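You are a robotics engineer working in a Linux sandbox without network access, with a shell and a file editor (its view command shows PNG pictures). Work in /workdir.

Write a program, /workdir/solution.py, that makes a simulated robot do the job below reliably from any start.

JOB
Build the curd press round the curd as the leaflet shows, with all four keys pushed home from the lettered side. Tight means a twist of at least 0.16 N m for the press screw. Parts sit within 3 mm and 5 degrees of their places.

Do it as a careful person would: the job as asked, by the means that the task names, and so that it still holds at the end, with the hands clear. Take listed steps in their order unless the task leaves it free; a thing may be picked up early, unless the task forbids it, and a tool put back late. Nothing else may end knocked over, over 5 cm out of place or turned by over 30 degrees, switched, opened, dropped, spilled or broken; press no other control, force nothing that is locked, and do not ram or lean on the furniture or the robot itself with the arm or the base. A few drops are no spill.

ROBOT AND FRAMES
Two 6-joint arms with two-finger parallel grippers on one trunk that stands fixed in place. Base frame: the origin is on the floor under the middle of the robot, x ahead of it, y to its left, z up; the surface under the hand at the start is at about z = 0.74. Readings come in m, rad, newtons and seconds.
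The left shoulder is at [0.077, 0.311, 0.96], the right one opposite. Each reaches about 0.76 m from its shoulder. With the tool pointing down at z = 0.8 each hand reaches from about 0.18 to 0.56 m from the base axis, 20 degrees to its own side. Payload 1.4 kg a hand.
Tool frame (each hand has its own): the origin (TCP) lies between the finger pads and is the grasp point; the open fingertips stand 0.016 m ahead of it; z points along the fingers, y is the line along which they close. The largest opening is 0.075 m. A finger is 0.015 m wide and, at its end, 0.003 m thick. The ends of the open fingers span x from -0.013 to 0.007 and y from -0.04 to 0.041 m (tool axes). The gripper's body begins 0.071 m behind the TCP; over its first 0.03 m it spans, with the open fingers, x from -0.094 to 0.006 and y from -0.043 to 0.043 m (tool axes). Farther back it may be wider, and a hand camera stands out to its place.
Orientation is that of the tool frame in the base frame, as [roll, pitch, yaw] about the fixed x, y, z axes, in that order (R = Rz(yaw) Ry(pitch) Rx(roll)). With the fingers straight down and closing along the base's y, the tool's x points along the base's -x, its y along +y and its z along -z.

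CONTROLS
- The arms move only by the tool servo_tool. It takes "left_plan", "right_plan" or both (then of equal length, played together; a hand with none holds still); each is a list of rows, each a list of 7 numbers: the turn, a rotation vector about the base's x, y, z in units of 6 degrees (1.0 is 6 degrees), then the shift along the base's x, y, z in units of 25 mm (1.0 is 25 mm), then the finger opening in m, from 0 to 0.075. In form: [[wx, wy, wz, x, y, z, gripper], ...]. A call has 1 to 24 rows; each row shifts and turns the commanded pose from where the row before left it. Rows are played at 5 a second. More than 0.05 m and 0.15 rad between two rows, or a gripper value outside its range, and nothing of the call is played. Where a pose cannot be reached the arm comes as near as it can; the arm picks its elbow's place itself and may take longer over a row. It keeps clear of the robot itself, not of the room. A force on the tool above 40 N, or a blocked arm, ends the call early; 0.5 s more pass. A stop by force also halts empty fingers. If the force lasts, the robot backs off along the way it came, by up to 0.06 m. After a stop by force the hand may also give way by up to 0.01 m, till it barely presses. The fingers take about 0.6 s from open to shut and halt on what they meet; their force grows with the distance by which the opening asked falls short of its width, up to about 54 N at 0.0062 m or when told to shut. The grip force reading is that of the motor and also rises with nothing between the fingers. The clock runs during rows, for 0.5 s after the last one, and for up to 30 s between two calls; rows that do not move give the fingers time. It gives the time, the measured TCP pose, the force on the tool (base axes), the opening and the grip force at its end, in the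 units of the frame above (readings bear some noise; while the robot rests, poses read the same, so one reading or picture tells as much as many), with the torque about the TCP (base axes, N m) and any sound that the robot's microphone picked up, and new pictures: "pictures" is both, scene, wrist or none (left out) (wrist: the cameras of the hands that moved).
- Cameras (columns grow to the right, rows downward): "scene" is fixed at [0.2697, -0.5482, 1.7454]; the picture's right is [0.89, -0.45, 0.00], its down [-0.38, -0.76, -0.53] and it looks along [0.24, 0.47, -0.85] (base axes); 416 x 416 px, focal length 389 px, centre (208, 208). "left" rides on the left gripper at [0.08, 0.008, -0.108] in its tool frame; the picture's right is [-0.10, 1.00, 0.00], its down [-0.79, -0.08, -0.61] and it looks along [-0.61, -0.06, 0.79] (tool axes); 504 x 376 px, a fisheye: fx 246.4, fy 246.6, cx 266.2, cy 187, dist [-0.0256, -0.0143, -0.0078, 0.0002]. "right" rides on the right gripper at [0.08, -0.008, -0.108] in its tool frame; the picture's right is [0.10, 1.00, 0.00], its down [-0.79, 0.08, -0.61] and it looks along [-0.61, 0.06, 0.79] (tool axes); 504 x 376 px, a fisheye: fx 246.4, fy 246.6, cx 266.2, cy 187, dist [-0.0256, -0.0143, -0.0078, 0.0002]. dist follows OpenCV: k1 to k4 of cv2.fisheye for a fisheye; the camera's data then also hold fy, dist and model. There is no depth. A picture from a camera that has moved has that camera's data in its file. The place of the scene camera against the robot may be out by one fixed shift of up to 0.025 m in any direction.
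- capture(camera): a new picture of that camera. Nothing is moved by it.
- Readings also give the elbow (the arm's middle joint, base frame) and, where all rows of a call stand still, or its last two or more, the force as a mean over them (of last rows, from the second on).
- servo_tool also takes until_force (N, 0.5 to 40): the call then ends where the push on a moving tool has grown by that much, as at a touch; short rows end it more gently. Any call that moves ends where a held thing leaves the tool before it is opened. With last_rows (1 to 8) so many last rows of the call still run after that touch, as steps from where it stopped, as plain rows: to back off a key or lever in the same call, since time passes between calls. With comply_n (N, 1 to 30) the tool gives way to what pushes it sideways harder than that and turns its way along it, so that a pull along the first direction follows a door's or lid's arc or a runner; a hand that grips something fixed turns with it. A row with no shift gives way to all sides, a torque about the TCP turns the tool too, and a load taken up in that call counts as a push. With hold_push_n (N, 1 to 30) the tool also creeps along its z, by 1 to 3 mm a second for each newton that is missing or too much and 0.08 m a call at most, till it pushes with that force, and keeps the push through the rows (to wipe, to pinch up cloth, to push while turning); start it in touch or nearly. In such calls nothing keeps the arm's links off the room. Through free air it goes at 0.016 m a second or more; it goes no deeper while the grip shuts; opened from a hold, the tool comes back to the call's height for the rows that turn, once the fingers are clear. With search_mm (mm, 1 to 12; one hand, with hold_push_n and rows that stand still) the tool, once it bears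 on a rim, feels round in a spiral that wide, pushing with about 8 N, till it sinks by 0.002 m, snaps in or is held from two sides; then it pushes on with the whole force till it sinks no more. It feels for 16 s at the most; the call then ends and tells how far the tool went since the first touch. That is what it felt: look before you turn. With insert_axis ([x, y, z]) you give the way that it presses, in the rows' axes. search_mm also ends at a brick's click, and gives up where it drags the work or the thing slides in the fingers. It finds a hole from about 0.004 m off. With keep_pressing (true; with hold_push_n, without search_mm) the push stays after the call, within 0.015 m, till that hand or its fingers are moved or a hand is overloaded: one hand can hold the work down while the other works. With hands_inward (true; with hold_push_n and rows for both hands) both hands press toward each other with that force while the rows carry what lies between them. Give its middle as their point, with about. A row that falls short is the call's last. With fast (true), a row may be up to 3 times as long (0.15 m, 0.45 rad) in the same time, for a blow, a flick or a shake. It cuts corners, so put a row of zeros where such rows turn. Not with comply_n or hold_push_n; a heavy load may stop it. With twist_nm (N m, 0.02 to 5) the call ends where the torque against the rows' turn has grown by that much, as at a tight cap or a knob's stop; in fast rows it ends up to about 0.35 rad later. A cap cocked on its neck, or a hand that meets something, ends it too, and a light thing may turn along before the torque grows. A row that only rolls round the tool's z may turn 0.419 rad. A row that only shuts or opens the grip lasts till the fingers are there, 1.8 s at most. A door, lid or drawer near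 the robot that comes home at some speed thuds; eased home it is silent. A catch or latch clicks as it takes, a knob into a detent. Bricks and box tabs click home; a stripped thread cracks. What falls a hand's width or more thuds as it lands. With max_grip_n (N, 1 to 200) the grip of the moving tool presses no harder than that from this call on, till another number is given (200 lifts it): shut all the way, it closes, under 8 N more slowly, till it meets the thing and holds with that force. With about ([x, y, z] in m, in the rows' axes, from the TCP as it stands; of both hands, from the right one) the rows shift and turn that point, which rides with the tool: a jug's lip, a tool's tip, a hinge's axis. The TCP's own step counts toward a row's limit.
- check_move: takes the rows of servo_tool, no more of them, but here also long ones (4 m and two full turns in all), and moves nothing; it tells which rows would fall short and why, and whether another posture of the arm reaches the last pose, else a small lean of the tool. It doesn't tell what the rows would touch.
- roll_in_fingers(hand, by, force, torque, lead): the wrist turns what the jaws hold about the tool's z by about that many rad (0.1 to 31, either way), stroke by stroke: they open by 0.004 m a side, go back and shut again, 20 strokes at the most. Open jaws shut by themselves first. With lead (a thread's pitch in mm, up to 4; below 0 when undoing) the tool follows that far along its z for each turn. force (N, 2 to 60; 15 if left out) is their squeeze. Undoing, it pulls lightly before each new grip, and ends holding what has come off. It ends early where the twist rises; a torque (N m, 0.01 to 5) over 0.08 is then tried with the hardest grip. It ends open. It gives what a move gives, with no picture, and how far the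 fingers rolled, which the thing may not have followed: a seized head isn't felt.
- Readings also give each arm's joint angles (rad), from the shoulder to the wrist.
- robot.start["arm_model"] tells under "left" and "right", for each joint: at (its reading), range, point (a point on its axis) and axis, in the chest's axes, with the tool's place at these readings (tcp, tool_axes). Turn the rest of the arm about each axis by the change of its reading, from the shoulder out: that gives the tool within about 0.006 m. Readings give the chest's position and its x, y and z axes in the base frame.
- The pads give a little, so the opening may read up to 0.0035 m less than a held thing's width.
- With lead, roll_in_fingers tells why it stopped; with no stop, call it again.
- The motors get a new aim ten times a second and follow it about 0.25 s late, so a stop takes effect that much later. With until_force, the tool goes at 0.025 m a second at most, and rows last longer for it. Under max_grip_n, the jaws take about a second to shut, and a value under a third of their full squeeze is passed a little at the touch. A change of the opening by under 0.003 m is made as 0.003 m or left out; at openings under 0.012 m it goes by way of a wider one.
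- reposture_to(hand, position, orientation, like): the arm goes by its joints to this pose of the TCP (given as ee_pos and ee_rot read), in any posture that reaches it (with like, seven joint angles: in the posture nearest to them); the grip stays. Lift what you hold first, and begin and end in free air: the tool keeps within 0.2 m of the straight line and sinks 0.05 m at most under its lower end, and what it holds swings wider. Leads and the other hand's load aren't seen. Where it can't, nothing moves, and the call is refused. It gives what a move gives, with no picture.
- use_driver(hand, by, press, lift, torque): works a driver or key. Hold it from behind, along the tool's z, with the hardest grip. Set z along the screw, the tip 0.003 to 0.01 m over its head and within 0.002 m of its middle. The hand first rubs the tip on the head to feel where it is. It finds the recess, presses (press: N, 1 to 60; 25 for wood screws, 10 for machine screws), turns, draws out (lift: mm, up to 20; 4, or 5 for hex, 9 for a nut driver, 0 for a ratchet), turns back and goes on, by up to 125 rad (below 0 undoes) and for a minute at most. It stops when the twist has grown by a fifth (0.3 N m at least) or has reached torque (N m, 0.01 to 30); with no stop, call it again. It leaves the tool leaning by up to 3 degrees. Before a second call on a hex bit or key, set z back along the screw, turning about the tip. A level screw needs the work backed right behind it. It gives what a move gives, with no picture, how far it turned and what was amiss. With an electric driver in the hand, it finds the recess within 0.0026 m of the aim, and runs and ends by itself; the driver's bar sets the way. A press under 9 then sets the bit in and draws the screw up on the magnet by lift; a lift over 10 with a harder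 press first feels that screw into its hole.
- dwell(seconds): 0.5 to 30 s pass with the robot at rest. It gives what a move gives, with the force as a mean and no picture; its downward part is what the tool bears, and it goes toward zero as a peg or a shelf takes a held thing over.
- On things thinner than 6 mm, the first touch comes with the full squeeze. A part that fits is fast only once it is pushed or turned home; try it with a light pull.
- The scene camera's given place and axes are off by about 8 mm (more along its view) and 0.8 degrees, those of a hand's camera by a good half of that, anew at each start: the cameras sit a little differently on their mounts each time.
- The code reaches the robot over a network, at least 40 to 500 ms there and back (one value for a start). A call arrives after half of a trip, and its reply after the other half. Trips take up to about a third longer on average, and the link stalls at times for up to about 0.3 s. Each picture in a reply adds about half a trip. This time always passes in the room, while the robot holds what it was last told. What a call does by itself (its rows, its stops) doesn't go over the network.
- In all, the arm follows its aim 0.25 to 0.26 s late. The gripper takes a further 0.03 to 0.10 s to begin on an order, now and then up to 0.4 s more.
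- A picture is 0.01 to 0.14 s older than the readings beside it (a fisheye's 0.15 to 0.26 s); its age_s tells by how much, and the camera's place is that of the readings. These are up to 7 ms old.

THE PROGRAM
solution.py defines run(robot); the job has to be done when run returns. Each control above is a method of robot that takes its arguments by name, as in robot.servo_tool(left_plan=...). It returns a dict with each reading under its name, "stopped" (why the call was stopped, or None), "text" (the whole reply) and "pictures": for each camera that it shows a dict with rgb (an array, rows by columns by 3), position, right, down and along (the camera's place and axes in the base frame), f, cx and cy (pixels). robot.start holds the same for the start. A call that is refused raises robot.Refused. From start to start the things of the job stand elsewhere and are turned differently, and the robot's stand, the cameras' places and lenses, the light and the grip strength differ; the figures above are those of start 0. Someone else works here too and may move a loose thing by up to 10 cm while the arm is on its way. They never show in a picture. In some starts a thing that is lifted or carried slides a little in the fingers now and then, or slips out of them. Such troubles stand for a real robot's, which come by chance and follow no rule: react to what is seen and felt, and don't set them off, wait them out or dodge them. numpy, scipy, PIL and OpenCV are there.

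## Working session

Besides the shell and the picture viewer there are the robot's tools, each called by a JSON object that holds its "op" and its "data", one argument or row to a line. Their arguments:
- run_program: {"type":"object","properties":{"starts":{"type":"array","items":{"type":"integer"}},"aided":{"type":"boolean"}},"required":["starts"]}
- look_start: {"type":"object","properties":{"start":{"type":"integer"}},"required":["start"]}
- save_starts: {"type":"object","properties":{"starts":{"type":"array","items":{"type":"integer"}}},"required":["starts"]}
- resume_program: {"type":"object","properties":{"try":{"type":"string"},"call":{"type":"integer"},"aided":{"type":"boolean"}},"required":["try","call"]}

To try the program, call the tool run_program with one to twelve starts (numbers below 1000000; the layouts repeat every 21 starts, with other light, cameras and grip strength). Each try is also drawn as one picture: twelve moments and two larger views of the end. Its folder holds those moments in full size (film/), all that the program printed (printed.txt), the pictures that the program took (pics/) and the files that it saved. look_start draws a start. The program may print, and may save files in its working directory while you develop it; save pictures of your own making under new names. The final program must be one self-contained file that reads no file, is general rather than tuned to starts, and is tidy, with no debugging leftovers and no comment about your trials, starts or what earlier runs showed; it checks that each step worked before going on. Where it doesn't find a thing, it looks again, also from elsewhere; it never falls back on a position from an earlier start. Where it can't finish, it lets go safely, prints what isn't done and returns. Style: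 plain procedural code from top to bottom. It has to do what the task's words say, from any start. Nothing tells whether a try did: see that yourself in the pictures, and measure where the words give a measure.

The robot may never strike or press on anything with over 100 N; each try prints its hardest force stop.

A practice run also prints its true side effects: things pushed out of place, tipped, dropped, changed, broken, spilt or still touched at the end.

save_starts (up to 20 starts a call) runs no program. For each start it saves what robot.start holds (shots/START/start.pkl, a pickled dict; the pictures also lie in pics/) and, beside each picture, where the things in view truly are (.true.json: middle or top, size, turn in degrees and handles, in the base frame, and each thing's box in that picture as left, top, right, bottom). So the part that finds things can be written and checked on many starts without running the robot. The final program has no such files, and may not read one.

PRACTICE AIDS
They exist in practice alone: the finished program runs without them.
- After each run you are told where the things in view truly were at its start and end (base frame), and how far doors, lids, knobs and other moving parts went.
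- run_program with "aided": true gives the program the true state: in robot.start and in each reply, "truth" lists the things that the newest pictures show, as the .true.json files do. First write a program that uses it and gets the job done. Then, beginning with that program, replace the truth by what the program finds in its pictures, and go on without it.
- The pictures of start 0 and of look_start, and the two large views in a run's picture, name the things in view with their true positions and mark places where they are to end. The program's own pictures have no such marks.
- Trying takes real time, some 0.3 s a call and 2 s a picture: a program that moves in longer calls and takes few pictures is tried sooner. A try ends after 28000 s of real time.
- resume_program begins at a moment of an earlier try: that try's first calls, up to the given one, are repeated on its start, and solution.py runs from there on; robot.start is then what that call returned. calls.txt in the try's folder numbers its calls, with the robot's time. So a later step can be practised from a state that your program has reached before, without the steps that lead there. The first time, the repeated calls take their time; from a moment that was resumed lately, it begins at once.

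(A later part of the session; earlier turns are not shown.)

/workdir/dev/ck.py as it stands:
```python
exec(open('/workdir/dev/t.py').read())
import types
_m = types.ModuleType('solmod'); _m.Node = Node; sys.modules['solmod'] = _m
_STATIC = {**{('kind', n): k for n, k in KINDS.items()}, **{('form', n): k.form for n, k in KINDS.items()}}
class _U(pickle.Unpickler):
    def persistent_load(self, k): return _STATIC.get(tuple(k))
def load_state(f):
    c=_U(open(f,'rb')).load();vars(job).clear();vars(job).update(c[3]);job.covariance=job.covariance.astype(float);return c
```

```bash
cd /workdir; cat src/k_skills.py src/l_screw.py src/m_job.py
```

```text
# ---------------------------------------------------------------- taking and putting

TRIES = 10
ENTRIES = 5
GRIP_FORCES = {"curd": 3.5}
SQUASHES = {"curd": 10 * MM}


def way_out(arm, T, width, thing):
    marks = rate_visit(arm, T[None], np.array([width]), obstacles(thing), np.zeros(1))[:, 0]
    return ways_out(T)[marks.argmax()]


def take(arm, thing, grasp):
    """Close the hand on a thing, looking at it twice on the way."""
    tool, width = grasp.tool[0], grasp.width[0]
    planned = pose_of(thing) @ tool
    way = way_out(arm, planned, width, thing)
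    make_way(arm, reachable(arm, planned)[None])
    travel(arm, shifted(planned, 45 * MM * way), opening_for(width))
    if thing.seat is None:
        loosen(thing, spread([0.3, 0.3, 1], [1, 1, 0.3]))
    for back, move in ((18 * MM, glide), (0, land)):
        if not look(arm, thing) and thing.parent not in (job.base, *job.built):
            glide(arm, shifted(planned, 45 * MM * way))
            lose(thing, f"the {thing.name} is not where it was")
        if norm(gap(planned, pose_of(thing) @ tool) * [0.05, 0.05, 0.05, 1, 1, 1]) > 12 * MM:
            raise Trouble(f"the {thing.name} lies otherwise than was thought")
        move(arm, shifted(pose_of(thing) @ tool, back * way))
    set_fingers(arm, 0, max_grip_n=GRIP_FORCES.get(thing.name, 200))
    if not -SQUASHES.get(thing.name, 4.5 * MM) < arm.width - width < 2.5 * MM:
        set_fingers(arm, opening_for(width))
        glide(arm, shifted(planned, 45 * MM * way))
        lose(thing, f"the fingers missed the {thing.name}")
    error = gap(np.eye(4), inv(pose_of(arm)) @ pose_of(thing) @ tool)
    attach(thing, arm, nudged(np.eye(4), error * [0, 1, 0, 1, 0, 1]) @ inv(grasp.gripped[0]), np.zeros((6, 6)))
    loosen(thing, slide_of(thing, [0.7, 2, 0.7], [1.5, 0.4, 1.5]))
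    if thing.name == "follower":
        loosen(thing, spread([0, 0, 3], 0, thing.local))
    arm.held, arm.grip_width = thing, width


def lift(arm):
    """Draw the held thing out of its seat or up from where it lies."""
    thing = arm.held
    seat, thing.seat = thing.seat, None
    out = -seat_way(seat) * max(seat.depth - misfit(thing, seat)[0] + 10 * MM, 25 * MM) if seat else 25 * MM * Z
    glide(arm, shifted(pose_of(arm), out))
    inspect(arm, thing, None)


def inspect(arm, thing, seat):
    """Look at a part, and with both cameras if it has to fit a seat on another; whether it showed.

    The squeezed curd has no true outline, so it is not looked for while it is held.
    """
    if arm.held is thing:
        loosen(thing, slide_of(thing, [0.03, 0.4, 0.03], [0.3, 0.02, 0.3]))
    sought = [] if arm.held is thing and thing.name in SQUASHES else [thing]
    if seat is None or seat.on is None:
        return bool(sought and look(arm, thing))
    seen = look(arm, job.base, *job.built, *sought) + look(other_arm(arm), job.base, *job.built, *sought)
    if job.base not in seen:
        lose(job.base, "the base is not where it was")
    return thing in seen


def station_watcher(arm, seat):
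    """Bring the other hand's camera to where it sees the held part go in, from a different side."""
    thing, watcher = arm.held, other_arm(arm)
    inward = (thing.form.points - seat.foot) @ (seat.local[:3, :3].T @ seat.way)
    showing = min(0, misfit(thing, seat)[0] - seat.depth)
    rim = thing.form.points[(inward < showing + 1 * MM) & (inward > showing - (20 if seat.way[2] else 50) * MM)]
    points = carry(pose_of(thing), rim[::max(1, len(rim) // 24)])
    own = unit(pose_of(arm.camera)[:3, 3] - points.mean(0))
    home = seat_pose(seat) @ inv(thing.local)
    postures = [arm.q, posture(arm, home), posture(arm, shifted(home, 45 * MM * way_out(arm, home, arm.width, thing)))]
    screens = [part for q in postures if np.isfinite(q).all() for part in arm_solids(arm, q, opening_for(arm.width))]
    _, T = best_view(watcher, points, lambda ways: 1.5 * (ways @ own) ** 2 + np.abs(ways[:, 2] - 0.55), screens)
    if T is not None and route(watcher, posture(watcher, T), WIDE) is not None:
        travel(watcher, T, WIDE, insist=False)


def bear(arm, point, *stages):
    """Move the held part through stages, each a pose for it, a force that it exerts at a point and a number of rows."""
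    point = carry(arm.held.local, point)
    postures, efforts = [arm.q], [arm.command - arm.slack * JOINT_STICKING - arm.q]
    for T, force, rows in stages:
        q = reachable(arm, T @ inv(arm.held.local))
        postures.extend(np.linspace(postures[-1], q, rows + 1)[1:])
        efforts.extend(np.linspace(efforts[-1], give(arm, q, force * np.ones(3), point) + burden(arm, q), rows + 1)[1:])
    drive(arm, np.array(postures), np.array(efforts))


def line_up(arm, seat):
    """Hold the part just before the mouth of its seat."""
    thing = arm.held
    for _ in range(3):
        glide(arm, entry_pose(seat, -5 * MM, 1, 1) @ inv(thing.local))
        if seat.on is None:
            return
        inspect(arm, thing, seat)
        if norm(carry(pose_of(thing), seat.toe) - carry(entry_pose(seat, -5 * MM, 1, 1), seat.toe)) < 3.5 * MM:
            return


def enter(arm, seat):
    """Set the part's toe into the mouth of its seat, shove it into the corner and right it there; whether it stayed in."""
    thing, way, aside = arm.held, seat_way(seat), np.abs(np.sign(seat.aside))
    bear(arm, seat.toe, (entry_pose(seat, min(seat.depth, 4 * MM), 1, 1), 0, 5))
    for shove in seat.shoves:
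        slanted, aside = aside, aside * (shove == 0)
        force, deep = pose_of(seat.on)[:3, :3] @ shove, sunk(thing, seat, seat.toe)
        bear(arm, seat.toe, (entry_pose(seat, deep, aside, slanted), 2 * way + force, 7),
             (entry_pose(seat, min(seat.depth, deep + 4 * MM), aside, slanted), way + 0.45 * force, 4))
        deep = sunk(thing, seat, seat.toe)
        if deep < (2.5 if aside.any() else 0.8) * MM:
            return False
        if not aside.any():
            bear(arm, seat.foot, (entry_pose(seat, deep), 2.5 * way + 0.8 * force, 7), (entry_pose(seat, min(seat.depth, deep + 4 * MM)), 1.5 * way, 5))
    return True


def push(arm, seat):
    """Push the held part along its seat till it is home, wriggling it where it sticks; how deep it has got."""
    thing, way, stalls = arm.held, seat_way(seat), 0
    deep = sunk(thing, seat, seat.foot)
    while deep < seat.depth - 2 * MM and stalls < (3 if deep > 3 * MM else 2):
        ahead = entry_pose(seat, min(seat.depth, deep + (12 if deep > 8 * MM else 7) * MM))
        turns = [pose_of(seat.on)[:3, :3] @ np.roll(seat.way, k) * s * 1.5 * DEG for k in range(3) for s in BOTH if stalls]
        wriggles = [(pivot(carry(ahead, seat.foot), vector) @ ahead, 1.5 * stalls * way, 3) for vector in turns]
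        bear(arm, seat.foot, *wriggles, (ahead, 1.5 * stalls * way, 4))
        deep, before = sunk(thing, seat, seat.foot), deep
        stalls = stalls + 1 if deep < before + 3 * MM else 0
    return deep


def rest_in(arm, seat, deep):
    """Press the held part lightly down, and let the seat take its weight."""
    weight, down = WEIGHTS[arm.held.name] * -Z, seat.way[2] * Z
    bear(arm, seat.foot, (entry_pose(seat, min(seat.depth, deep + 2 * MM)), weight + 1.5 * down, 4),
         (entry_pose(seat, min(seat.depth, deep + 1 * MM)), weight + 0.7 * down, 2))


def is_in(thing, seat):
    """Whether a part is so far in its seat that it stays there when it is let go."""
    short, beside, angle = misfit(thing, seat)
    return short < max(3.5 * MM, seat.depth - 16 * MM) and beside < 3.5 * MM and angle < 6 * DEG


def fits(thing, seat):
    _, beside, angle = misfit(thing, seat)
    if seat.on is None:
        return beside < 15 * MM and angle < 7 * DEG
    return seat.depth - sunk(thing, seat, seat.sole).min() < 2.2 * MM and beside < 2.2 * MM and angle < 3.5 * DEG


def leave(arm, seat):
    """Count the held part as lying in its seat."""
    thing, arm.held = arm.held, None
    attach(thing, seat.on, inv(pose_of(seat.on)) @ pose_of(thing), spread(1.2, 1 + np.abs(seat.way)))
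    if seat.on is None:
        lay(thing, thing.local, 1.5, 1.5)
    return thing


def release(arm, seat):
    """Open the hand and draw it back."""
    way = way_out(arm, pose_of(arm), arm.grip_width, arm.held)
    leave(arm, seat).seat = seat
    set_fingers(arm, opening_for(arm.grip_width))
    glide(arm, shifted(pose_of(arm), 45 * MM * way))


def insert(arm, seat):
    """Work the held part into a seat; after a miss it is drawn back and aimed a little differently."""
    thing = arm.held
    for attempt in range(ENTRIES):
        across = np.roll(seat.way, 1) * np.cos(2.4 * attempt) + np.roll(seat.way, 2) * np.sin(2.4 * attempt)
        aimed = moved_seat(seat, across * max(0, attempt - 1) * 0.7 * MM)
        inside_already = attempt == 0 and engaged(thing, seat)
        if not inside_already:
            line_up(arm, aimed)
        if inside_already or enter(arm, aimed):
            rest_in(arm, aimed, push(arm, aimed))
            if seat.on is None:
                return
            shake(thing, seat)
            inspect(arm, thing, seat)
            if is_in(thing, seat):
                return
        out = max(0, sunk(thing, seat, seat.sole).max()) + 5 * MM
        bear(arm, seat.foot, (shifted(pose_of(thing), -out * seat_way(seat)), 0, 4 + int(out / (5 * MM))))
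        shake(thing, seat)
    lose(job.base, f"the {thing.name} did not go in")


def shake(thing, seat):
    """Allow for what pushing may have moved: the press, the part that has the seat, and a part in the fingers."""
    loosen(job.base, spread([0, 0, 0.1], [0.3, 0.3, 0]) if seat.way[2] else spread([0, 0, 0.5], [1, 1, 0]))
    if seat.on is not job.base:
        loosen(seat.on, spread(0.4, 0.4))
    if thing.parent in job.arms:
        loosen(thing, slide_of(thing, [0.3, 1.5, 0.3], [0.7, 0.1, 0.7]))


def put(arm, seat):
    """Bring the held part into a seat, let go of it and see that it sits there."""
    thing = arm.held
    if not engaged(thing, seat):
        make_way(arm, reachable(arm, seat_pose(seat) @ inv(thing.local))[None])
        travel(arm, entry_pose(seat, -15 * MM, 1, 1) @ inv(thing.local))
    if seat.on is not None:
        station_watcher(arm, seat)
    inspect(arm, thing, seat)
    insert(arm, seat)
    release(arm, seat)
    if not inspect(arm, thing, seat) and seat.on is None:
        lose(thing, f"the {thing.name} is not where it was put")
    if not (is_in if seat.rest or thing.form is SCREW else fits)(thing, seat):
        thing.seat = moved_seat(seat, np.zeros(3))
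        raise Trouble(f"the {thing.name} has not stayed in its place")


def poke(key):
    """Push a key that is part of the way in right home with shut fingertips, harder each time that it is seen to be short."""
    seat = moved_seat(key.seat, key.seat.way * key.seat.rest)
    arm, T = plan_poke(key, seat)
    hold = inv(T) @ seat_pose(seat)
    make_way(arm, reachable(arm, T)[None])
    travel(arm, shifted(T, -seat_way(seat) * (misfit(key, seat)[0] + 15 * MM)), 0)
    inspect(arm, key, seat)
    for force in (3, 4.5, 6):
        attach(key, arm, hold, np.zeros((6, 6)))
        arm.held, arm.grip_width = key, 0
        try:
            bear(arm, seat.foot, (entry_pose(seat, min(seat.depth, push(arm, seat))), force * seat_way(seat), 6))
        finally:
            leave(arm, seat)
        felt = misfit(key, seat)[0]
        key.local = shifted(seat.local, -seat.way * max(0, felt))
        glide(arm, entry_pose(seat, seat.depth - felt - 15 * MM) @ inv(hold))
        shake(key, seat)
        if not inspect(arm, key, seat) and felt < -9 * MM:
            lose(key, f"the {key.name} is not in its hole")
        if misfit(key, seat)[0] < 1.2 * MM:
            break
    if not fits(key, seat):
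        raise Trouble(f"the {key.name} has not gone home")


def advance(thing, seats):
    """Take a part one move on toward one of its seats; whether it is home."""
    for part in (job.base, thing):
        if part.lost:
            seek(part)
    if thing.seat in seats and thing.seat.rest and thing.parent not in job.arms:
        poke(thing)
        return True
    plan = plan_move(thing, seats)
    if plan.arm.held is None:
        take(plan.arm, thing, plan.grasp)
        if not engaged(thing, plan.seat):
            lift(plan.arm)
            plan = plan_move(thing, seats)
    put(plan.arm, plan.seat)
    return plan.seat in seats and not plan.seat.rest


def persist(failure, step, *arguments):
    """Repeat a step till it tells that it is done."""
    for _ in range(TRIES):
        try:
            if step(*arguments):
                return
        except Trouble as trouble:
            print(f"Trying again: {trouble}")
    raise Trouble(failure)


def install(thing, seats):
    """Get a part into one of its seats, whatever it takes: searching, taking it anew, trying again."""
    persist(f"the {thing.name} could not be put in its place", advance, thing, seats)
    if thing is not job.base:
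        job.built.append(thing)


# ---------------------------------------------------------------- turning the screw

HANDLE = 58 * MM * Z
FORK = 16 * MM
PLAY = 15 * DEG


def fork_pose(screw, R):
    return frame(carry(pose_of(screw), HANDLE), R) @ frame(-PAD_POINT * Z)


def plan_strokes(screw, drop):
    """The arm, and its tool's orientation at the start of a stroke, that leave most room to roll half a turn round the handle."""
    options, solids = [], obstacles(screw)
    for arm, lean, swing in itertools.product(job.arms, range(10, 36, 5), (-20, 0, 20)):
        outward = pose_of(screw)[:3, 3] - pose_of(arm.parent)[:3, 3]
        R = aim(np.arctan2(outward[1], outward[0]) / DEG + swing, lean) @ rz(np.arange(-140, 141, 10) * DEG)
        q = posture(arm, np.array([shifted(fork_pose(screw, R), height * Z) for height in (10 * MM, -drop)]))
        free = leeway(q).min(0)
        marks = np.full(len(R), -np.inf)
        marks[free > 0.02] = np.minimum(free[free > 0.02] / 0.15, 1) + np.minimum(arm_room(arm, q[1, free > 0.02], WIDE, solids) / (5 * MM), 1)
        options += [(marks[k:k + 21].min() - lean / 30, arm, R[k]) for k in range(len(R) - 20)]
    mark, arm, R = max(options, key=lambda option: option[0])
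    if not np.isfinite(mark):
        raise Trouble("no hand can turn the screw")
    return arm, R


def handle_roll(screw, R):
    """The roll from R, within half a turn, at which the fingers lie along the screw's handle."""
    along = R.T @ pose_of(screw)[:3, 0]
    return wrap(np.arctan2(along[1], along[0]) - 80 * DEG, np.pi) + 80 * DEG


def twist_on(arm):
    """The torque about the downward axis that the tool exerts, from how far the joints lag."""
    torques = (arm.command - arm.slack * JOINT_STICKING - arm.q) * JOINT_STIFFNESS
    J = joint_jacobian(arm.side, arm.q)
    basis = J.T @ np.eye(6)[:, 2:] / (JOINT_STIFFNESS * (JOINT_STICKING + 0.002))[:, None]
    return -np.linalg.lstsq(basis, torques / (JOINT_STIFFNESS * (JOINT_STICKING + 0.002)), rcond=None)[0][0]


def roll(arm, screw, R, start, end, opening):
    """Set the fingers and roll the tool about the handle."""
    arm.opening = opening
    angles = np.r_[[start] * 2 * (abs(opening - arm.width) > 5 * MM), np.linspace(start, end, int(abs(end - start) / 0.145) + 2)]
    postures = np.vstack([arm.q, reachable(arm, fork_pose(screw, R @ rz(angles)))])
    drive(arm, postures, 0 * postures)


def tighten(screw):
    def height():
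        return (inv(pose_of(job.base)) @ pose_of(screw))[2, 3] - 90 * MM

    arm, R = plan_strokes(screw, height() + 4 * MM)
    watcher = other_arm(arm)
    start = handle_roll(screw, R)
    T = fork_pose(screw, R @ rz(start))
    travel(arm, shifted(T, 35 * MM * Z), 40 * MM)
    screens = [part for q in posture(arm, fork_pose(screw, R @ rz(np.arange(0, 3.6, 0.5)))) for part in arm_solids(arm, q, WIDE)]
    _, view = best_view(watcher, carry(pose_of(screw), SCREW.points[::20]), lambda ways: 2 * np.abs(ways[:, 2] - 0.3), screens)
    if view is not None:
        travel(watcher, view, WIDE, insist=False)
    inspect(arm, screw, screw.seat)
    start = handle_roll(screw, R)
    land(arm, fork_pose(screw, R @ rz(start)))
    for _ in range(30):
        at = start
        for _ in range(12):
            end = min(at + (np.pi + 2 * PLAY if height() > 3 * MM else 25 * DEG), np.pi + PLAY)
            roll(arm, screw, R, at, end, FORK)
            at, twist = end, twist_on(arm)
            if twist > 0.25 or end > np.pi:
                break
        turned = max(at - PLAY - start, 0)
        screw.local = screw.local @ frame(-turned / (2 * np.pi) * 4 * MM * Z, rz(-turned))
        loosen(screw, spread([0.3, 0.3, 8], [0.2, 0.2, 1]))
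        roll(arm, screw, R, at, at - PLAY, FORK)
        if twist > 0.25:
            break
        roll(arm, screw, R, at - PLAY, 0, WIDE)
        inspect(arm, screw, screw.seat)
        start = handle_roll(screw, R)
        if height() < -4 * MM:
            break
        if abs(start) > 8 * DEG:
            roll(arm, screw, R, 0, start, WIDE)
    set_fingers(arm, 40 * MM)
    glide(arm, shifted(pose_of(arm), 30 * MM * Z))


# ---------------------------------------------------------------- the job

HALF_TURNS, QUARTER_TURNS, EIGHTH_TURNS = (rz(np.arange(n) * 2 * np.pi / n) for n in (2, 4, 8))
KEY_TURNS = [ry(k * np.pi / 2) for k in range(4)]


def begin(robot):
    job.robot, job.covariance, job.nodes, job.things, job.built = robot, np.zeros((0, 0)), [], [], []
    job.arms = [add_arm(name) for name in HANDS]
    job.trays, job.base = [add_thing(name + " tray") for name in HANDS], add_thing("base")
    take_readings(robot.start)
    for arm in job.arms:
        arm.q_seen = arm.q


def survey():
    """Look over the table with both hands and find the base, the trays and the parts."""
    views = {arm: {} for arm in job.arms}
    for first, round_ in zip((True, False, False), ((1, 1), (0, 2), (2, 0))):
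        for arm, k in zip(job.arms, round_):
            travel(arm, lookouts(arm)[k], WIDE)
            picture = job.robot.capture(camera=arm.name)["pictures"][arm.name]
            if first:
                find_camera(arm, picture)
            take_view(arm, picture)
            views[arm][k] = keep_view(arm)
    if not find(job.base, [views[arm][0] for arm in job.arms], ((0.33, -0.2), (0.66, 0.2)), count=3):
        seek(job.base)
    for arm, tray, names in zip(job.arms, job.trays, (("curd", "plate", "follower", "pad"), ("beam", "screw"))):
        middle, over, far = (views[arm][k] for k in range(3))
        get_bearings(over)
        observe(over, job.base)
        if not find_tray(arm, tray, [over, middle, far]):
            raise Trouble(f"the {tray.name} is nowhere to be seen")
        for name in names:
            find(add_thing(name, arm.side), [middle, over, far], side_region(arm, inner=0.03))


def find_lettered_side():
    """Look at a long side of the base, and turn what is known of it so that its -y is the side with the keyholes."""
    base, votes, options = job.base, [], []
    if base.lost:
        seek(base)
    for arm, side in itertools.product(job.arms, BOTH):
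        T = pose_of(base)
        holes = carry(T, np.array([[x, 66.5 * side, -18.7] for x in (-100, -90, 90, 100)]) * MM)
        options.append((*best_view(arm, holes, lambda ways: 2.5 - 2.5 * side * ways @ T[:3, 1]), arm))
    for _, T, arm in sorted(options, key=lambda option: option[0]):
        if T is None:
            break
        travel(arm, T, WIDE)
        if not look(arm, base):
            lose(base, "the base is not where it was")
        votes += keyhole_signs(arm.view, base)
        total = sum(vote * weight for vote, weight in votes)
        if abs(total) > max(2.5, 0.6 * sum(weight for _, weight in votes)):
            base.local = base.local @ frame(R=HALF_TURNS[int(total < 0)])
            return True
    raise Trouble("the keyholes of the base do not show")


def base_seats():
    """Places on the bare table between the trays where both arms reach the press, its lettered side to the right."""
    x, y, yaw = np.array(list(itertools.product(range(400, 461, 10), range(-100, 101, 5), (-25, -20, -15, -10, -5)))).T
    cost = np.abs(x - 420) / 40 + np.abs(y) / 100 + np.abs(yaw + 15) / 20
    poses = frame(np.column_stack([x * MM, y * MM, np.full(len(x), TABLE + 45 * MM)]), rz(yaw * DEG))
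    rim = carry(poses, BASE.points[BASE.points[:, 2] < -39 * MM][::3])
    for solids, wanted in (([(tray.form, tray.local) for tray in job.trays], 12 * MM), (obstacles(job.base, *job.trays), 30 * MM)):
        room = clearance(rim + 5 * MM * Z, 0, solids, floor=0)
        cost += np.where(room > 5 * MM, np.maximum(1 - room / wanted, 0), np.inf)
    return [seat_for(job.base, None, poses[k, :3, 3] / MM, poses[k, :3, :3], cost=cost[k]) for k in np.argsort(cost)[:3] if np.isfinite(cost[k])]


def parts(name):
    """The parts of a kind, the nearest first."""
    return sorted((thing for thing in job.things if thing.name == name), key=lambda thing: np.inf if thing.local is None else pose_of(thing)[0, 3])


def fit_part(thing, on, place, turns, *entry, **more):
    install(thing, [seat_for(thing, on, place, R, *entry, **more) for R in turns])


def build():
    """The steps of the leaflet; of each pair, the far one goes in first."""
    base = job.base
    (plate,), (curd,), (follower,), (pad,), (beam,), (screw,) = map(parts, ("plate", "curd", "follower", "pad", "beam", "screw"))
    side_boards, end_boards, uprights, long_keys, short_keys = map(parts, ("side board", "end board", "upright", "long key", "short key"))
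    persist("the lettered side of the base is not known", find_lettered_side)
    install(base, base_seats())
    fit_part(plate, base, (0, 0, -3), HALF_TURNS, -Z, 3, (3, 0, 0), (3.3, 0, 0), [(3.5, 0, 0)])
    fit_part(curd, base, (0, 0, 8), HALF_TURNS)
    for board, side, R in zip(side_boards, BOTH, HALF_TURNS):
        fit_part(board, base, (0, 37.4 * side, -12), [R], -Z, 12, (4, 3 * side, 0), (3.5, 4.5, 0), [(0, 3, 0), (3.5, 0, 0)])
    for board, end in zip(end_boards, (1, -1)):
        fit_part(board, base, (50 * end, 0, 0), HALF_TURNS, -Z, 62, (2.5 * end, -2.5, 0), (10, 5, 0), [(3, 0, 0), (0, 2.5, 0)])
    fit_part(follower, base, (0, 0, 48), HALF_TURNS, -Z, 14, (3, -3, 0), (3.3, 4.9, 0), [(2.8, 2.8, 0)])
    fit_part(pad, follower, (0, 0, 23), QUARTER_TURNS, -Z, 8, (2.5 * np.sign(follower.local[0, 0]), 0, 0), (9, 0, 0), [(2.8, 0, 0)])
    for upright, end in zip(uprights, (1, -1)):
        fit_part(upright, base, (100 * end, 0, -32), HALF_TURNS, -Z, 32, (3 * end, 3, 0), (7, 7, 0), [(3, 3, 0)])
    for key, end in zip(long_keys, (1, -1)):
        fit_part(key, base, (100 * end, -65, -18.7), KEY_TURNS, Y, 88, rest=42)
    fit_part(beam, base, (0, 0, 100.5), HALF_TURNS, -Z, 46)
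    for key, upright in zip(short_keys, uprights):
        flip = HALF_TURNS[int(upright.local[0, 0] < 0)].round()
        fit_part(key, upright, flip @ [0, -20, 159.5], [flip @ R for R in KEY_TURNS], flip @ Y, 31, rest=7)
    fit_part(screw, beam, (0, 0, 16), EIGHTH_TURNS, -Z, 6, (2 * np.sign(beam.local[0, 0]), 0, 0), (8, 0, 0), [(2.5, 0, 0)])
    tighten(screw)


def stand_clear(arm):
    """Put down what the hand still holds, and draw the arm back to its rest."""
    try:
        if arm.held is not None:
            put(arm, plan_move(arm.held, []).seat)
        travel(arm, rest_pose(arm), WIDE, insist=False)
    except Trouble as trouble:
        print(f"The {arm.name} hand is not clear: {trouble}")


def run(robot):
    begin(robot)
    try:
        survey()
        build()
    except Trouble as trouble:
        print(f"The press is not finished: {trouble}")
    for arm in job.arms:
        stand_clear(arm)
```

```bash
cd /workdir; cat dev/hook.py; cat dev/cfg.json; cat dev/lg.sh; cat dev/zoom.py; ls runs | tr '\n' ' '; ls tmp | head -50 | tr '\n' ' '
```

```text
# ================================================================ DEV HOOK
import os, sys, pickle, time, types, glob, traceback, json
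np.set_printoptions(precision=2, suppress=True, linewidth=200)
_m = types.ModuleType('solmod'); _m.Node = Node; Node.__module__ = 'solmod'; sys.modules['solmod'] = _m
D = SimpleNamespace(calls=0, t=0.0, log=open('log.txt', 'w', buffering=1), step=0, skip=0, t0=time.time(), start=int(os.getcwd().split('start')[-1]), notes=[])
D.cfg = json.load(open('/workdir/dev/cfg.json'))
os.makedirs('v', exist_ok=True); TRIES = D.cfg.get('tries', 10)
_STATIC = {**{('kind', n): k for n, k in KINDS.items()}, **{('form', n): k.form for n, k in KINDS.items()}}
def say(*a): print_(f'{D.calls:4d} {D.t:6.1f}', *a, file=D.log)
print_ = print
def print(*a):
    say('PRINT', *a)
    if 'not finished' in str(a[0]): print_(f'[{D.calls}]', *a)
class _P(pickle.Pickler):
    def persistent_id(self, o):
        if o is job.robot or isinstance(o, SimpleNamespace) and hasattr(o, 'slopes'): return ('none', '')
        for k, v in _STATIC.items():
            if o is v: return k
class _U(pickle.Unpickler):
    def persistent_load(self, k): return _STATIC.get(tuple(k))
def checkpoint(tag):
    say('CHECKPOINT', tag)
    with open(f'ck_{D.calls:04d}.pkl', 'wb') as f: _P(f).dump((D.t, D.calls, D.step, vars(job)))
class _R:
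    def __init__(s, r): s.r = r; s.start = r.start; s.Refused = r.Refused
    def __getattr__(s, n):
        def f(**k):
            D.calls += 1
            r = getattr(s.r, n)(**k); D.t = r.get('time', D.t); D.last = r
            if r.get('stopped'): say('STOPPED', r['stopped'])
            for line in r.get('text', '').split('\n'):
                if 'sound' in line or 'heard' in line or 'short' in line or 'note' in line: say('TEXT', line)
            if n == 'capture': D.pic = r['pictures'][k['camera']]
            return r
        return f
_begin, _survey, _install, _parts, _lettered, _follow, _track, _look, _bear, _put, _take, _plan, _find, _setf, _run, _fits, _poke, _isin, _tighten, _roll, _insert = (
    begin, survey, install, parts, find_lettered_side, follow, track, look, bear, put, take, plan_move, find, set_fingers, run, fits, poke, is_in, tighten, roll, insert)
_NAMES = {'base': 'press base', 'plate': 'drain plate', 'curd': 'curd block', 'side board': 'grooved board', 'follower': 'press follower', 'pad': 'thrust pad',
          'upright': 'press upright', 'beam': 'press beam', 'screw': 'press screw'}
D.truth = {}; D.thing = None
def _wanted(step):
    todo = D.cfg.get('steps', {}).get(str(D.start), D.cfg.get('default'))
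    if todo is None or step == 1: return True
    if step > max(todo): raise Trouble('dev stop')
    return step in todo
def begin(robot):
    _begin(_R(robot)); job.memo = {}
    if robot.start['time'] > 0:
        best = None
        for f in sorted(glob.glob(f'/workdir/runs/*_start{D.start}/ck_*.pkl')):
            c = _U(open(f, 'rb')).load()
            if abs(c[0] - robot.start['time']) < 0.06 and np.abs(c[3]['arms'][0].read - job.arms[0].read).max() + np.abs(c[3]['arms'][1].read - job.arms[1].read).max() < 0.004: best = c
        r = job.robot; D.t, D.calls, D.skip, state = best
        vars(job).update(state); job.robot = r; take_readings(robot.start); say('RESUMED')
def survey():
    if not D.skip: _survey()
def parts(name):
    if name not in job.memo: job.memo[name] = _parts(name)
    return job.memo[name]
def find_lettered_side():
    if D.step >= D.skip:
        _lettered(); say('LETTERED yaw', round(yaw_of(job.base.local) / DEG))
    return True
def install(thing, seats):
    D.step += 1
    if D.step < D.skip or not _wanted(D.step): return
    say('=====', D.step, thing.name); checkpoint('install'); t = D.t; D.thing = thing
    try: _install(thing, seats)
    finally: D.notes.append(f'{thing.name[:2]}{D.t - t:.0f}')
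def put(arm, seat):
    checkpoint('put'); D.seat = seat; _put(arm, seat)
def poke(key):
    checkpoint('poke'); D.seat = moved_seat(key.seat, key.seat.way * key.seat.rest); _poke(key)
def plan_move(thing, seats):
    P = _plan(thing, seats); T = pose_of(thing) @ P.grasp.tool[0]
    say('plan', thing.name, P.arm.name, round(P.mark, 2), 'direct' if P.seat in seats else 'staging', 'pt', carry(P.grasp.gripped[0], PAD_POINT * Z) / MM,
        'lean', round(np.arccos(-T[2, 2]) / DEG), 'skew', round(norm(gap(P.grasp.tool[0], P.grasp.gripped[0])[:3]) / DEG), 'seat', (seat_pose(P.seat)[:3, 3] / MM).round())
    return P
def follow(arm, path, pace=1.0):
    try: _follow(arm, path, pace)
    finally:
        e = gap(tool_at(arm, path[-1]), tool_at(arm, arm.q))
        say('move', arm.name[0], 'at', pose_of(arm)[:3, 3].round(3) * 1000, 'len', round(norm(gap(*tool_at(arm, path[[0, -1]]))[3:]) / MM), 'err', (e[3:] / MM).round(1), 'w', round(arm.width / MM, 1))
def set_fingers(arm, opening, **o):
    q = arm.q; _setf(arm, opening, **o); say('fingers', arm.name[0], round(opening / MM, 1), '->', round(arm.width / MM, 1), 'F', D.last[arm.name + '_gripper_force'], 'moved', (gap(tool_at(arm, q), pose_of(arm))[3:] / MM).round(1))
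def rel(thing, seat):
    e = gap(seat_pose(seat) @ frame(seat.foot), pose_of(thing) @ frame(seat.foot)); R = pose_of(seat.on)[:3, :3].T
    return f'foot {(R @ e[3:] / MM).round(1)} rot {(R @ e[:3] / DEG).round(1)}'
def bear(arm, point, *stages):
    thing = arm.held; _bear(arm, point, *stages); seat = D.seat
    toe = pose_of(seat.on)[:3, :3].T @ (carry(pose_of(thing), seat.toe) - carry(seat_pose(seat), seat.toe)) / MM
    say(' ', sys._getframe(1).f_code.co_name, len(stages), rel(thing, seat), f'toe {toe.round(1)}' * bool(point is seat.toe), 'F', (pose_of(seat.on)[:3, :3].T @ (stages[-1][1] * np.ones(3))).round(1))
def fits(thing, seat):
    r = _fits(thing, seat); say('fits', r, rel(thing, seat)); return r
def is_in(thing, seat):
    r = _isin(thing, seat); say('is_in', r, rel(thing, seat)); return r
def track(view, thing):
    T = inv(pose_of(view.camera)) @ pose_of(thing); f = sighting(view, thing); r = _track(view, thing)
    view.pose = pose_of(view.camera); e = gap(view.pose @ T @ frame(middle_of(thing.form)), pose_of(thing) @ frame(middle_of(thing.form)))
    if thing is D.thing or thing is job.base or (f.length > 60 and (not r or norm(e[3:]) > 1.5 * MM)):
        D.seen.append(f'{thing.name[:6]}{"" if r else "!"} {f.score:.2f}/{f.length:.0f}/{f.strain:.0f} d{norm(e[3:]) / MM:.1f},{norm(e[:3]) / DEG:.1f}')
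    return r
def draw(view, name):
    view.pose = pose_of(view.camera); im = cv2.resize(view.rgb, None, fx=2, fy=2, interpolation=cv2.INTER_CUBIC)
    for t in known_things():
        p, _, _ = outline(view, t.form, pose_of(t), in_the_way(t, view))
        for u, v in ((pixels(view, carry(inv(view.pose) @ pose_of(t), p)) + .5) * 2).astype(int):
            im[v, u] = (255, 0, 255) if t.parent in job.arms else (0, 255, 255)
    cv2.imwrite(f'v/{D.calls:04d}{name}.jpg', im[:620, :, ::-1], [cv2.IMWRITE_JPEG_QUALITY, 92, cv2.IMWRITE_JPEG_SAMPLING_FACTOR, cv2.IMWRITE_JPEG_SAMPLING_FACTOR_444])
def _truth_line(thing):
    L = D.last.get('truth') or []
    for t in L:
        if t['name'] == 'press base': D.tbase = t
    if thing is None or not is_known(thing) or not hasattr(D, 'tbase') or not is_known(job.base): return ''
    B = pose_of(job.base); mid = carry(pose_of(thing), middle_of(thing.form))
    ts = [t for t in L if t['name'] == _NAMES.get(thing.name, thing.name)]
    if not ts: return 'T?'
    t = min(ts, key=lambda t: norm(np.array(t['centre']) - mid))
    if thing is job.base or norm(mid - B[:3, 3]) > 0.22: return f'T d{((np.array(t["centre"]) - mid) / MM).round()} tilt {t["tilt"]} yaw {t["yaw"]}'
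    true = (B[:3, :3].T @ (np.array(t['centre']) - D.tbase['centre'])) / MM - [0, 0, 22.5]
    return f'T {true.round(1)} est {(carry(inv(B), mid) / MM).round(1)} tilt {t["tilt"]} yaw {t["yaw"] - D.tbase["yaw"]}'
def look(arm, *things):
    D.seen = []
    if D.cfg.get('states'):
        with open(f'v/{D.calls + 1:04d}.pkl', 'wb') as f: _P(f).dump((D.t, D.calls, D.step, vars(job)))
    r = _look(arm, *things); say('look', arm.name[0], ' | '.join(D.seen), _truth_line(D.thing) if 'truth' in D.last else ''); draw(arm.view, arm.name[0])
    if arm.held is not None: say('   in hand', (arm.held.local[:3, 3] / MM).round(1), (turn_of(arm.held.local[:3, :3] @ D.__dict__.get('R0', np.eye(3)).T) / DEG).round(1))
    return r
def take(arm, thing, grasp):
    D.R0 = inv(grasp.gripped[0])[:3, :3]; _take(arm, thing, grasp)
def find(thing, views, region, least=0.37, count=6):
    r = _find(thing, views, region, least, count); say('find', thing.name, r, round(thing.mark, 2), r and (carry(pose_of(thing), middle_of(thing.form)) / MM).round()); return r
def run(robot):
    try: _run(robot)
    except Exception:
        say(traceback.format_exc()); print_(traceback.format_exc()[-600:])
    print_(' '.join(D.notes), f'calls {D.calls} t {D.t:.0f} real {time.time() - D.t0:.0f}')
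def tighten(screw):
    D.step += 1; _wanted(D.step); say('=====', D.step, 'tighten'); checkpoint('tighten'); D.thing = screw; return _tighten(screw)
def roll(arm, screw, R, start, end, opening):
    _roll(arm, screw, R, start, end, opening)
    say('roll', round(start / DEG), round(end / DEG), 'w', round(arm.width / MM, 1), 'twist', round(twist_on(arm), 3), 'ft', D.last[arm.name + '_ft_torque'], 'lag', ((arm.command - arm.q) * 1000).round())
{"tries":4,"states":true,"steps":{"0":[2,3,4,5,6,7,8,9],"1":[4,5,6,7],"2":[2,3,4,5,6,7,8,9],"3":[2,3,8,9],"4":[10,11,12,13,14,15,16],"5":[10,11,14,15,16],"6":[10,11,14,17,18],"7":[10,11,14,17,18]}}
#!/bin/bash
# lg.sh run step [maxlines] [pattern]
sed -n "/===== $2 /,\$p" /workdir/runs/$1/log.txt | awk 'NR>1 && /=====/{exit} {print}' | grep -E "${4:-look|fits|PRINT|enter|is_in|rest_in|plan|STOP|push|poke|fingers|find}" | sed -E 's/^ *([0-9]+) +[0-9.]+ +/\1 /; s/  +/ /g; s/\[ /[/g; s/ \]/]/g' | cut -c1-185 | head -${3:-60}
# helpers to replay a look of a run offline
exec(open('/workdir/dev/ck.py').read())
def picture(run,call):
    caps=[int(l.split()[0]) for l in open(f'/workdir/runs/{run}/calls.txt') if 'capture' in l and l.split()[0].isdigit()]
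    fs=[f for f in sorted(glob.glob(f'/workdir/runs/{run}/pics/*.png'),key=lambda f:int(os.path.basename(f).split('_')[0])) if not os.path.basename(f).startswith('000')]
    assert len(fs)==len(caps),(len(fs),len(caps))
    f=fs[caps.index(call)];d=json.load(open(f[:-3]+'json'));d['rgb']=np.array(Image.open(f).convert('RGB'));return f.split('_')[-1][:-4],d
def replay(run,call):
    "state before the look, with the view taken"
    c=load_state(f'/workdir/runs/{run}/v/{call:04d}.pkl');h,d=picture(run,call)
    arm=job.arms[HANDS.index(h)];age_wobble(other_arm(arm));take_view(arm,d);arm.view.pose=pose_of(arm.camera);return arm
def dots(view,items,thing,s=6,pad=14,gamma=.7):
    im=(cv2.resize(view.rgb,None,fx=s,fy=s,interpolation=cv2.INTER_CUBIC)/255.)**gamma*255;im=im.astype(np.uint8)
    for T,col in items:
        p,_,_=outline(view,thing.form,T,in_the_way(thing,view))
        for u,v in (pixels(view,carry(inv(view.pose)@T,p))+.5)*s: cv2.circle(im,(int(u),int(v)),1,col,-1)
    b=np.maximum(np.array(around(view,thing.form,items[0][0],pad))*s,0).astype(int)
    return im[b[1]:b[3],b[0]:b[2]]
def current(name):
    held=[a.held for a in job.arms if a.held is not None]
    if held: return held[0]
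    return [t for t in job.memo[name] if t not in job.built][0]
if __name__=='__main__' and len(sys.argv)>2 and sys.argv[1][0]=='0':
    ims=[]
    for c in sys.argv[4:]:
        run=sys.argv[1]
        if ':' in c: run,c=c.split(':')
        arm=replay(run,int(c));v=arm.view;t=current(sys.argv[2]);get_bearings(v)
        for o in [job.base]+job.built: track(v,o)
        v.pose=pose_of(v.camera);T=pose_of(t);rel=inv(v.pose)@T;track(v,t);v.pose=pose_of(v.camera)
        im=dots(v,[(v.pose@rel,(0,255,255)),(pose_of(t),(255,0,255))],t).copy();cv2.putText(im,c,(5,25),0,.9,(255,0,0),2);ims.append(im)
    n=int(sys.argv[3]);grid(ims,n,cell=(1500//n,500))
002_start1 003_start0 004_start0 005_start0 006_start1 006_start10 006_start13 006_start3 006_start5 006_start6 007_start0 007_start1 007_start2 007_start3 008_start0 008_start1 008_start2 008_start3 008_start4 008_start5 008_start6 008_start7 008_start8 008_start9 009_start10 009_start11 009_start12 009_start13 009_start14 009_start15 009_start16 009_start17 009_start18 009_start19 010_start0 010_start1 010_start2 010_start4 011_start0 011_start4 012_start0 012_start1 012_start2 013_start0 013_start1 013_start2 014_start0 014_start1 014_start2 014_start3 014_start4 014_start5 014_start6 014_start7 015_start0 015_start3 015_start7 015_start8 016_start0 016_start1 016_start2 016_start3 016_start4 016_start5 016_start6 016_start7 a.png b.png c.png colours.pkl det0.png det1.png det10.png det11.png det12.png det13.png det14.png det15.png det16.png det17.png det18.png det19.png det2.png det3.png det4.png det5.png det6.png det7.png det8.png det9.png flex0.pkl flex7.pkl flex8.pkl layout0.pkl layout1.pkl layout10.pkl layout11.pkl layout12.pkl layout13.pkl layout14.pkl layout15.pkl layout16.pkl layout17.pkl layout18.pkl layout19.pkl layout2.pkl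 layout3.pkl layout4.pkl layout5.pkl layout6.pkl layout7.pkl layout8.pkl layout9.pkl o0.txt o1.txt o2.txt 
```

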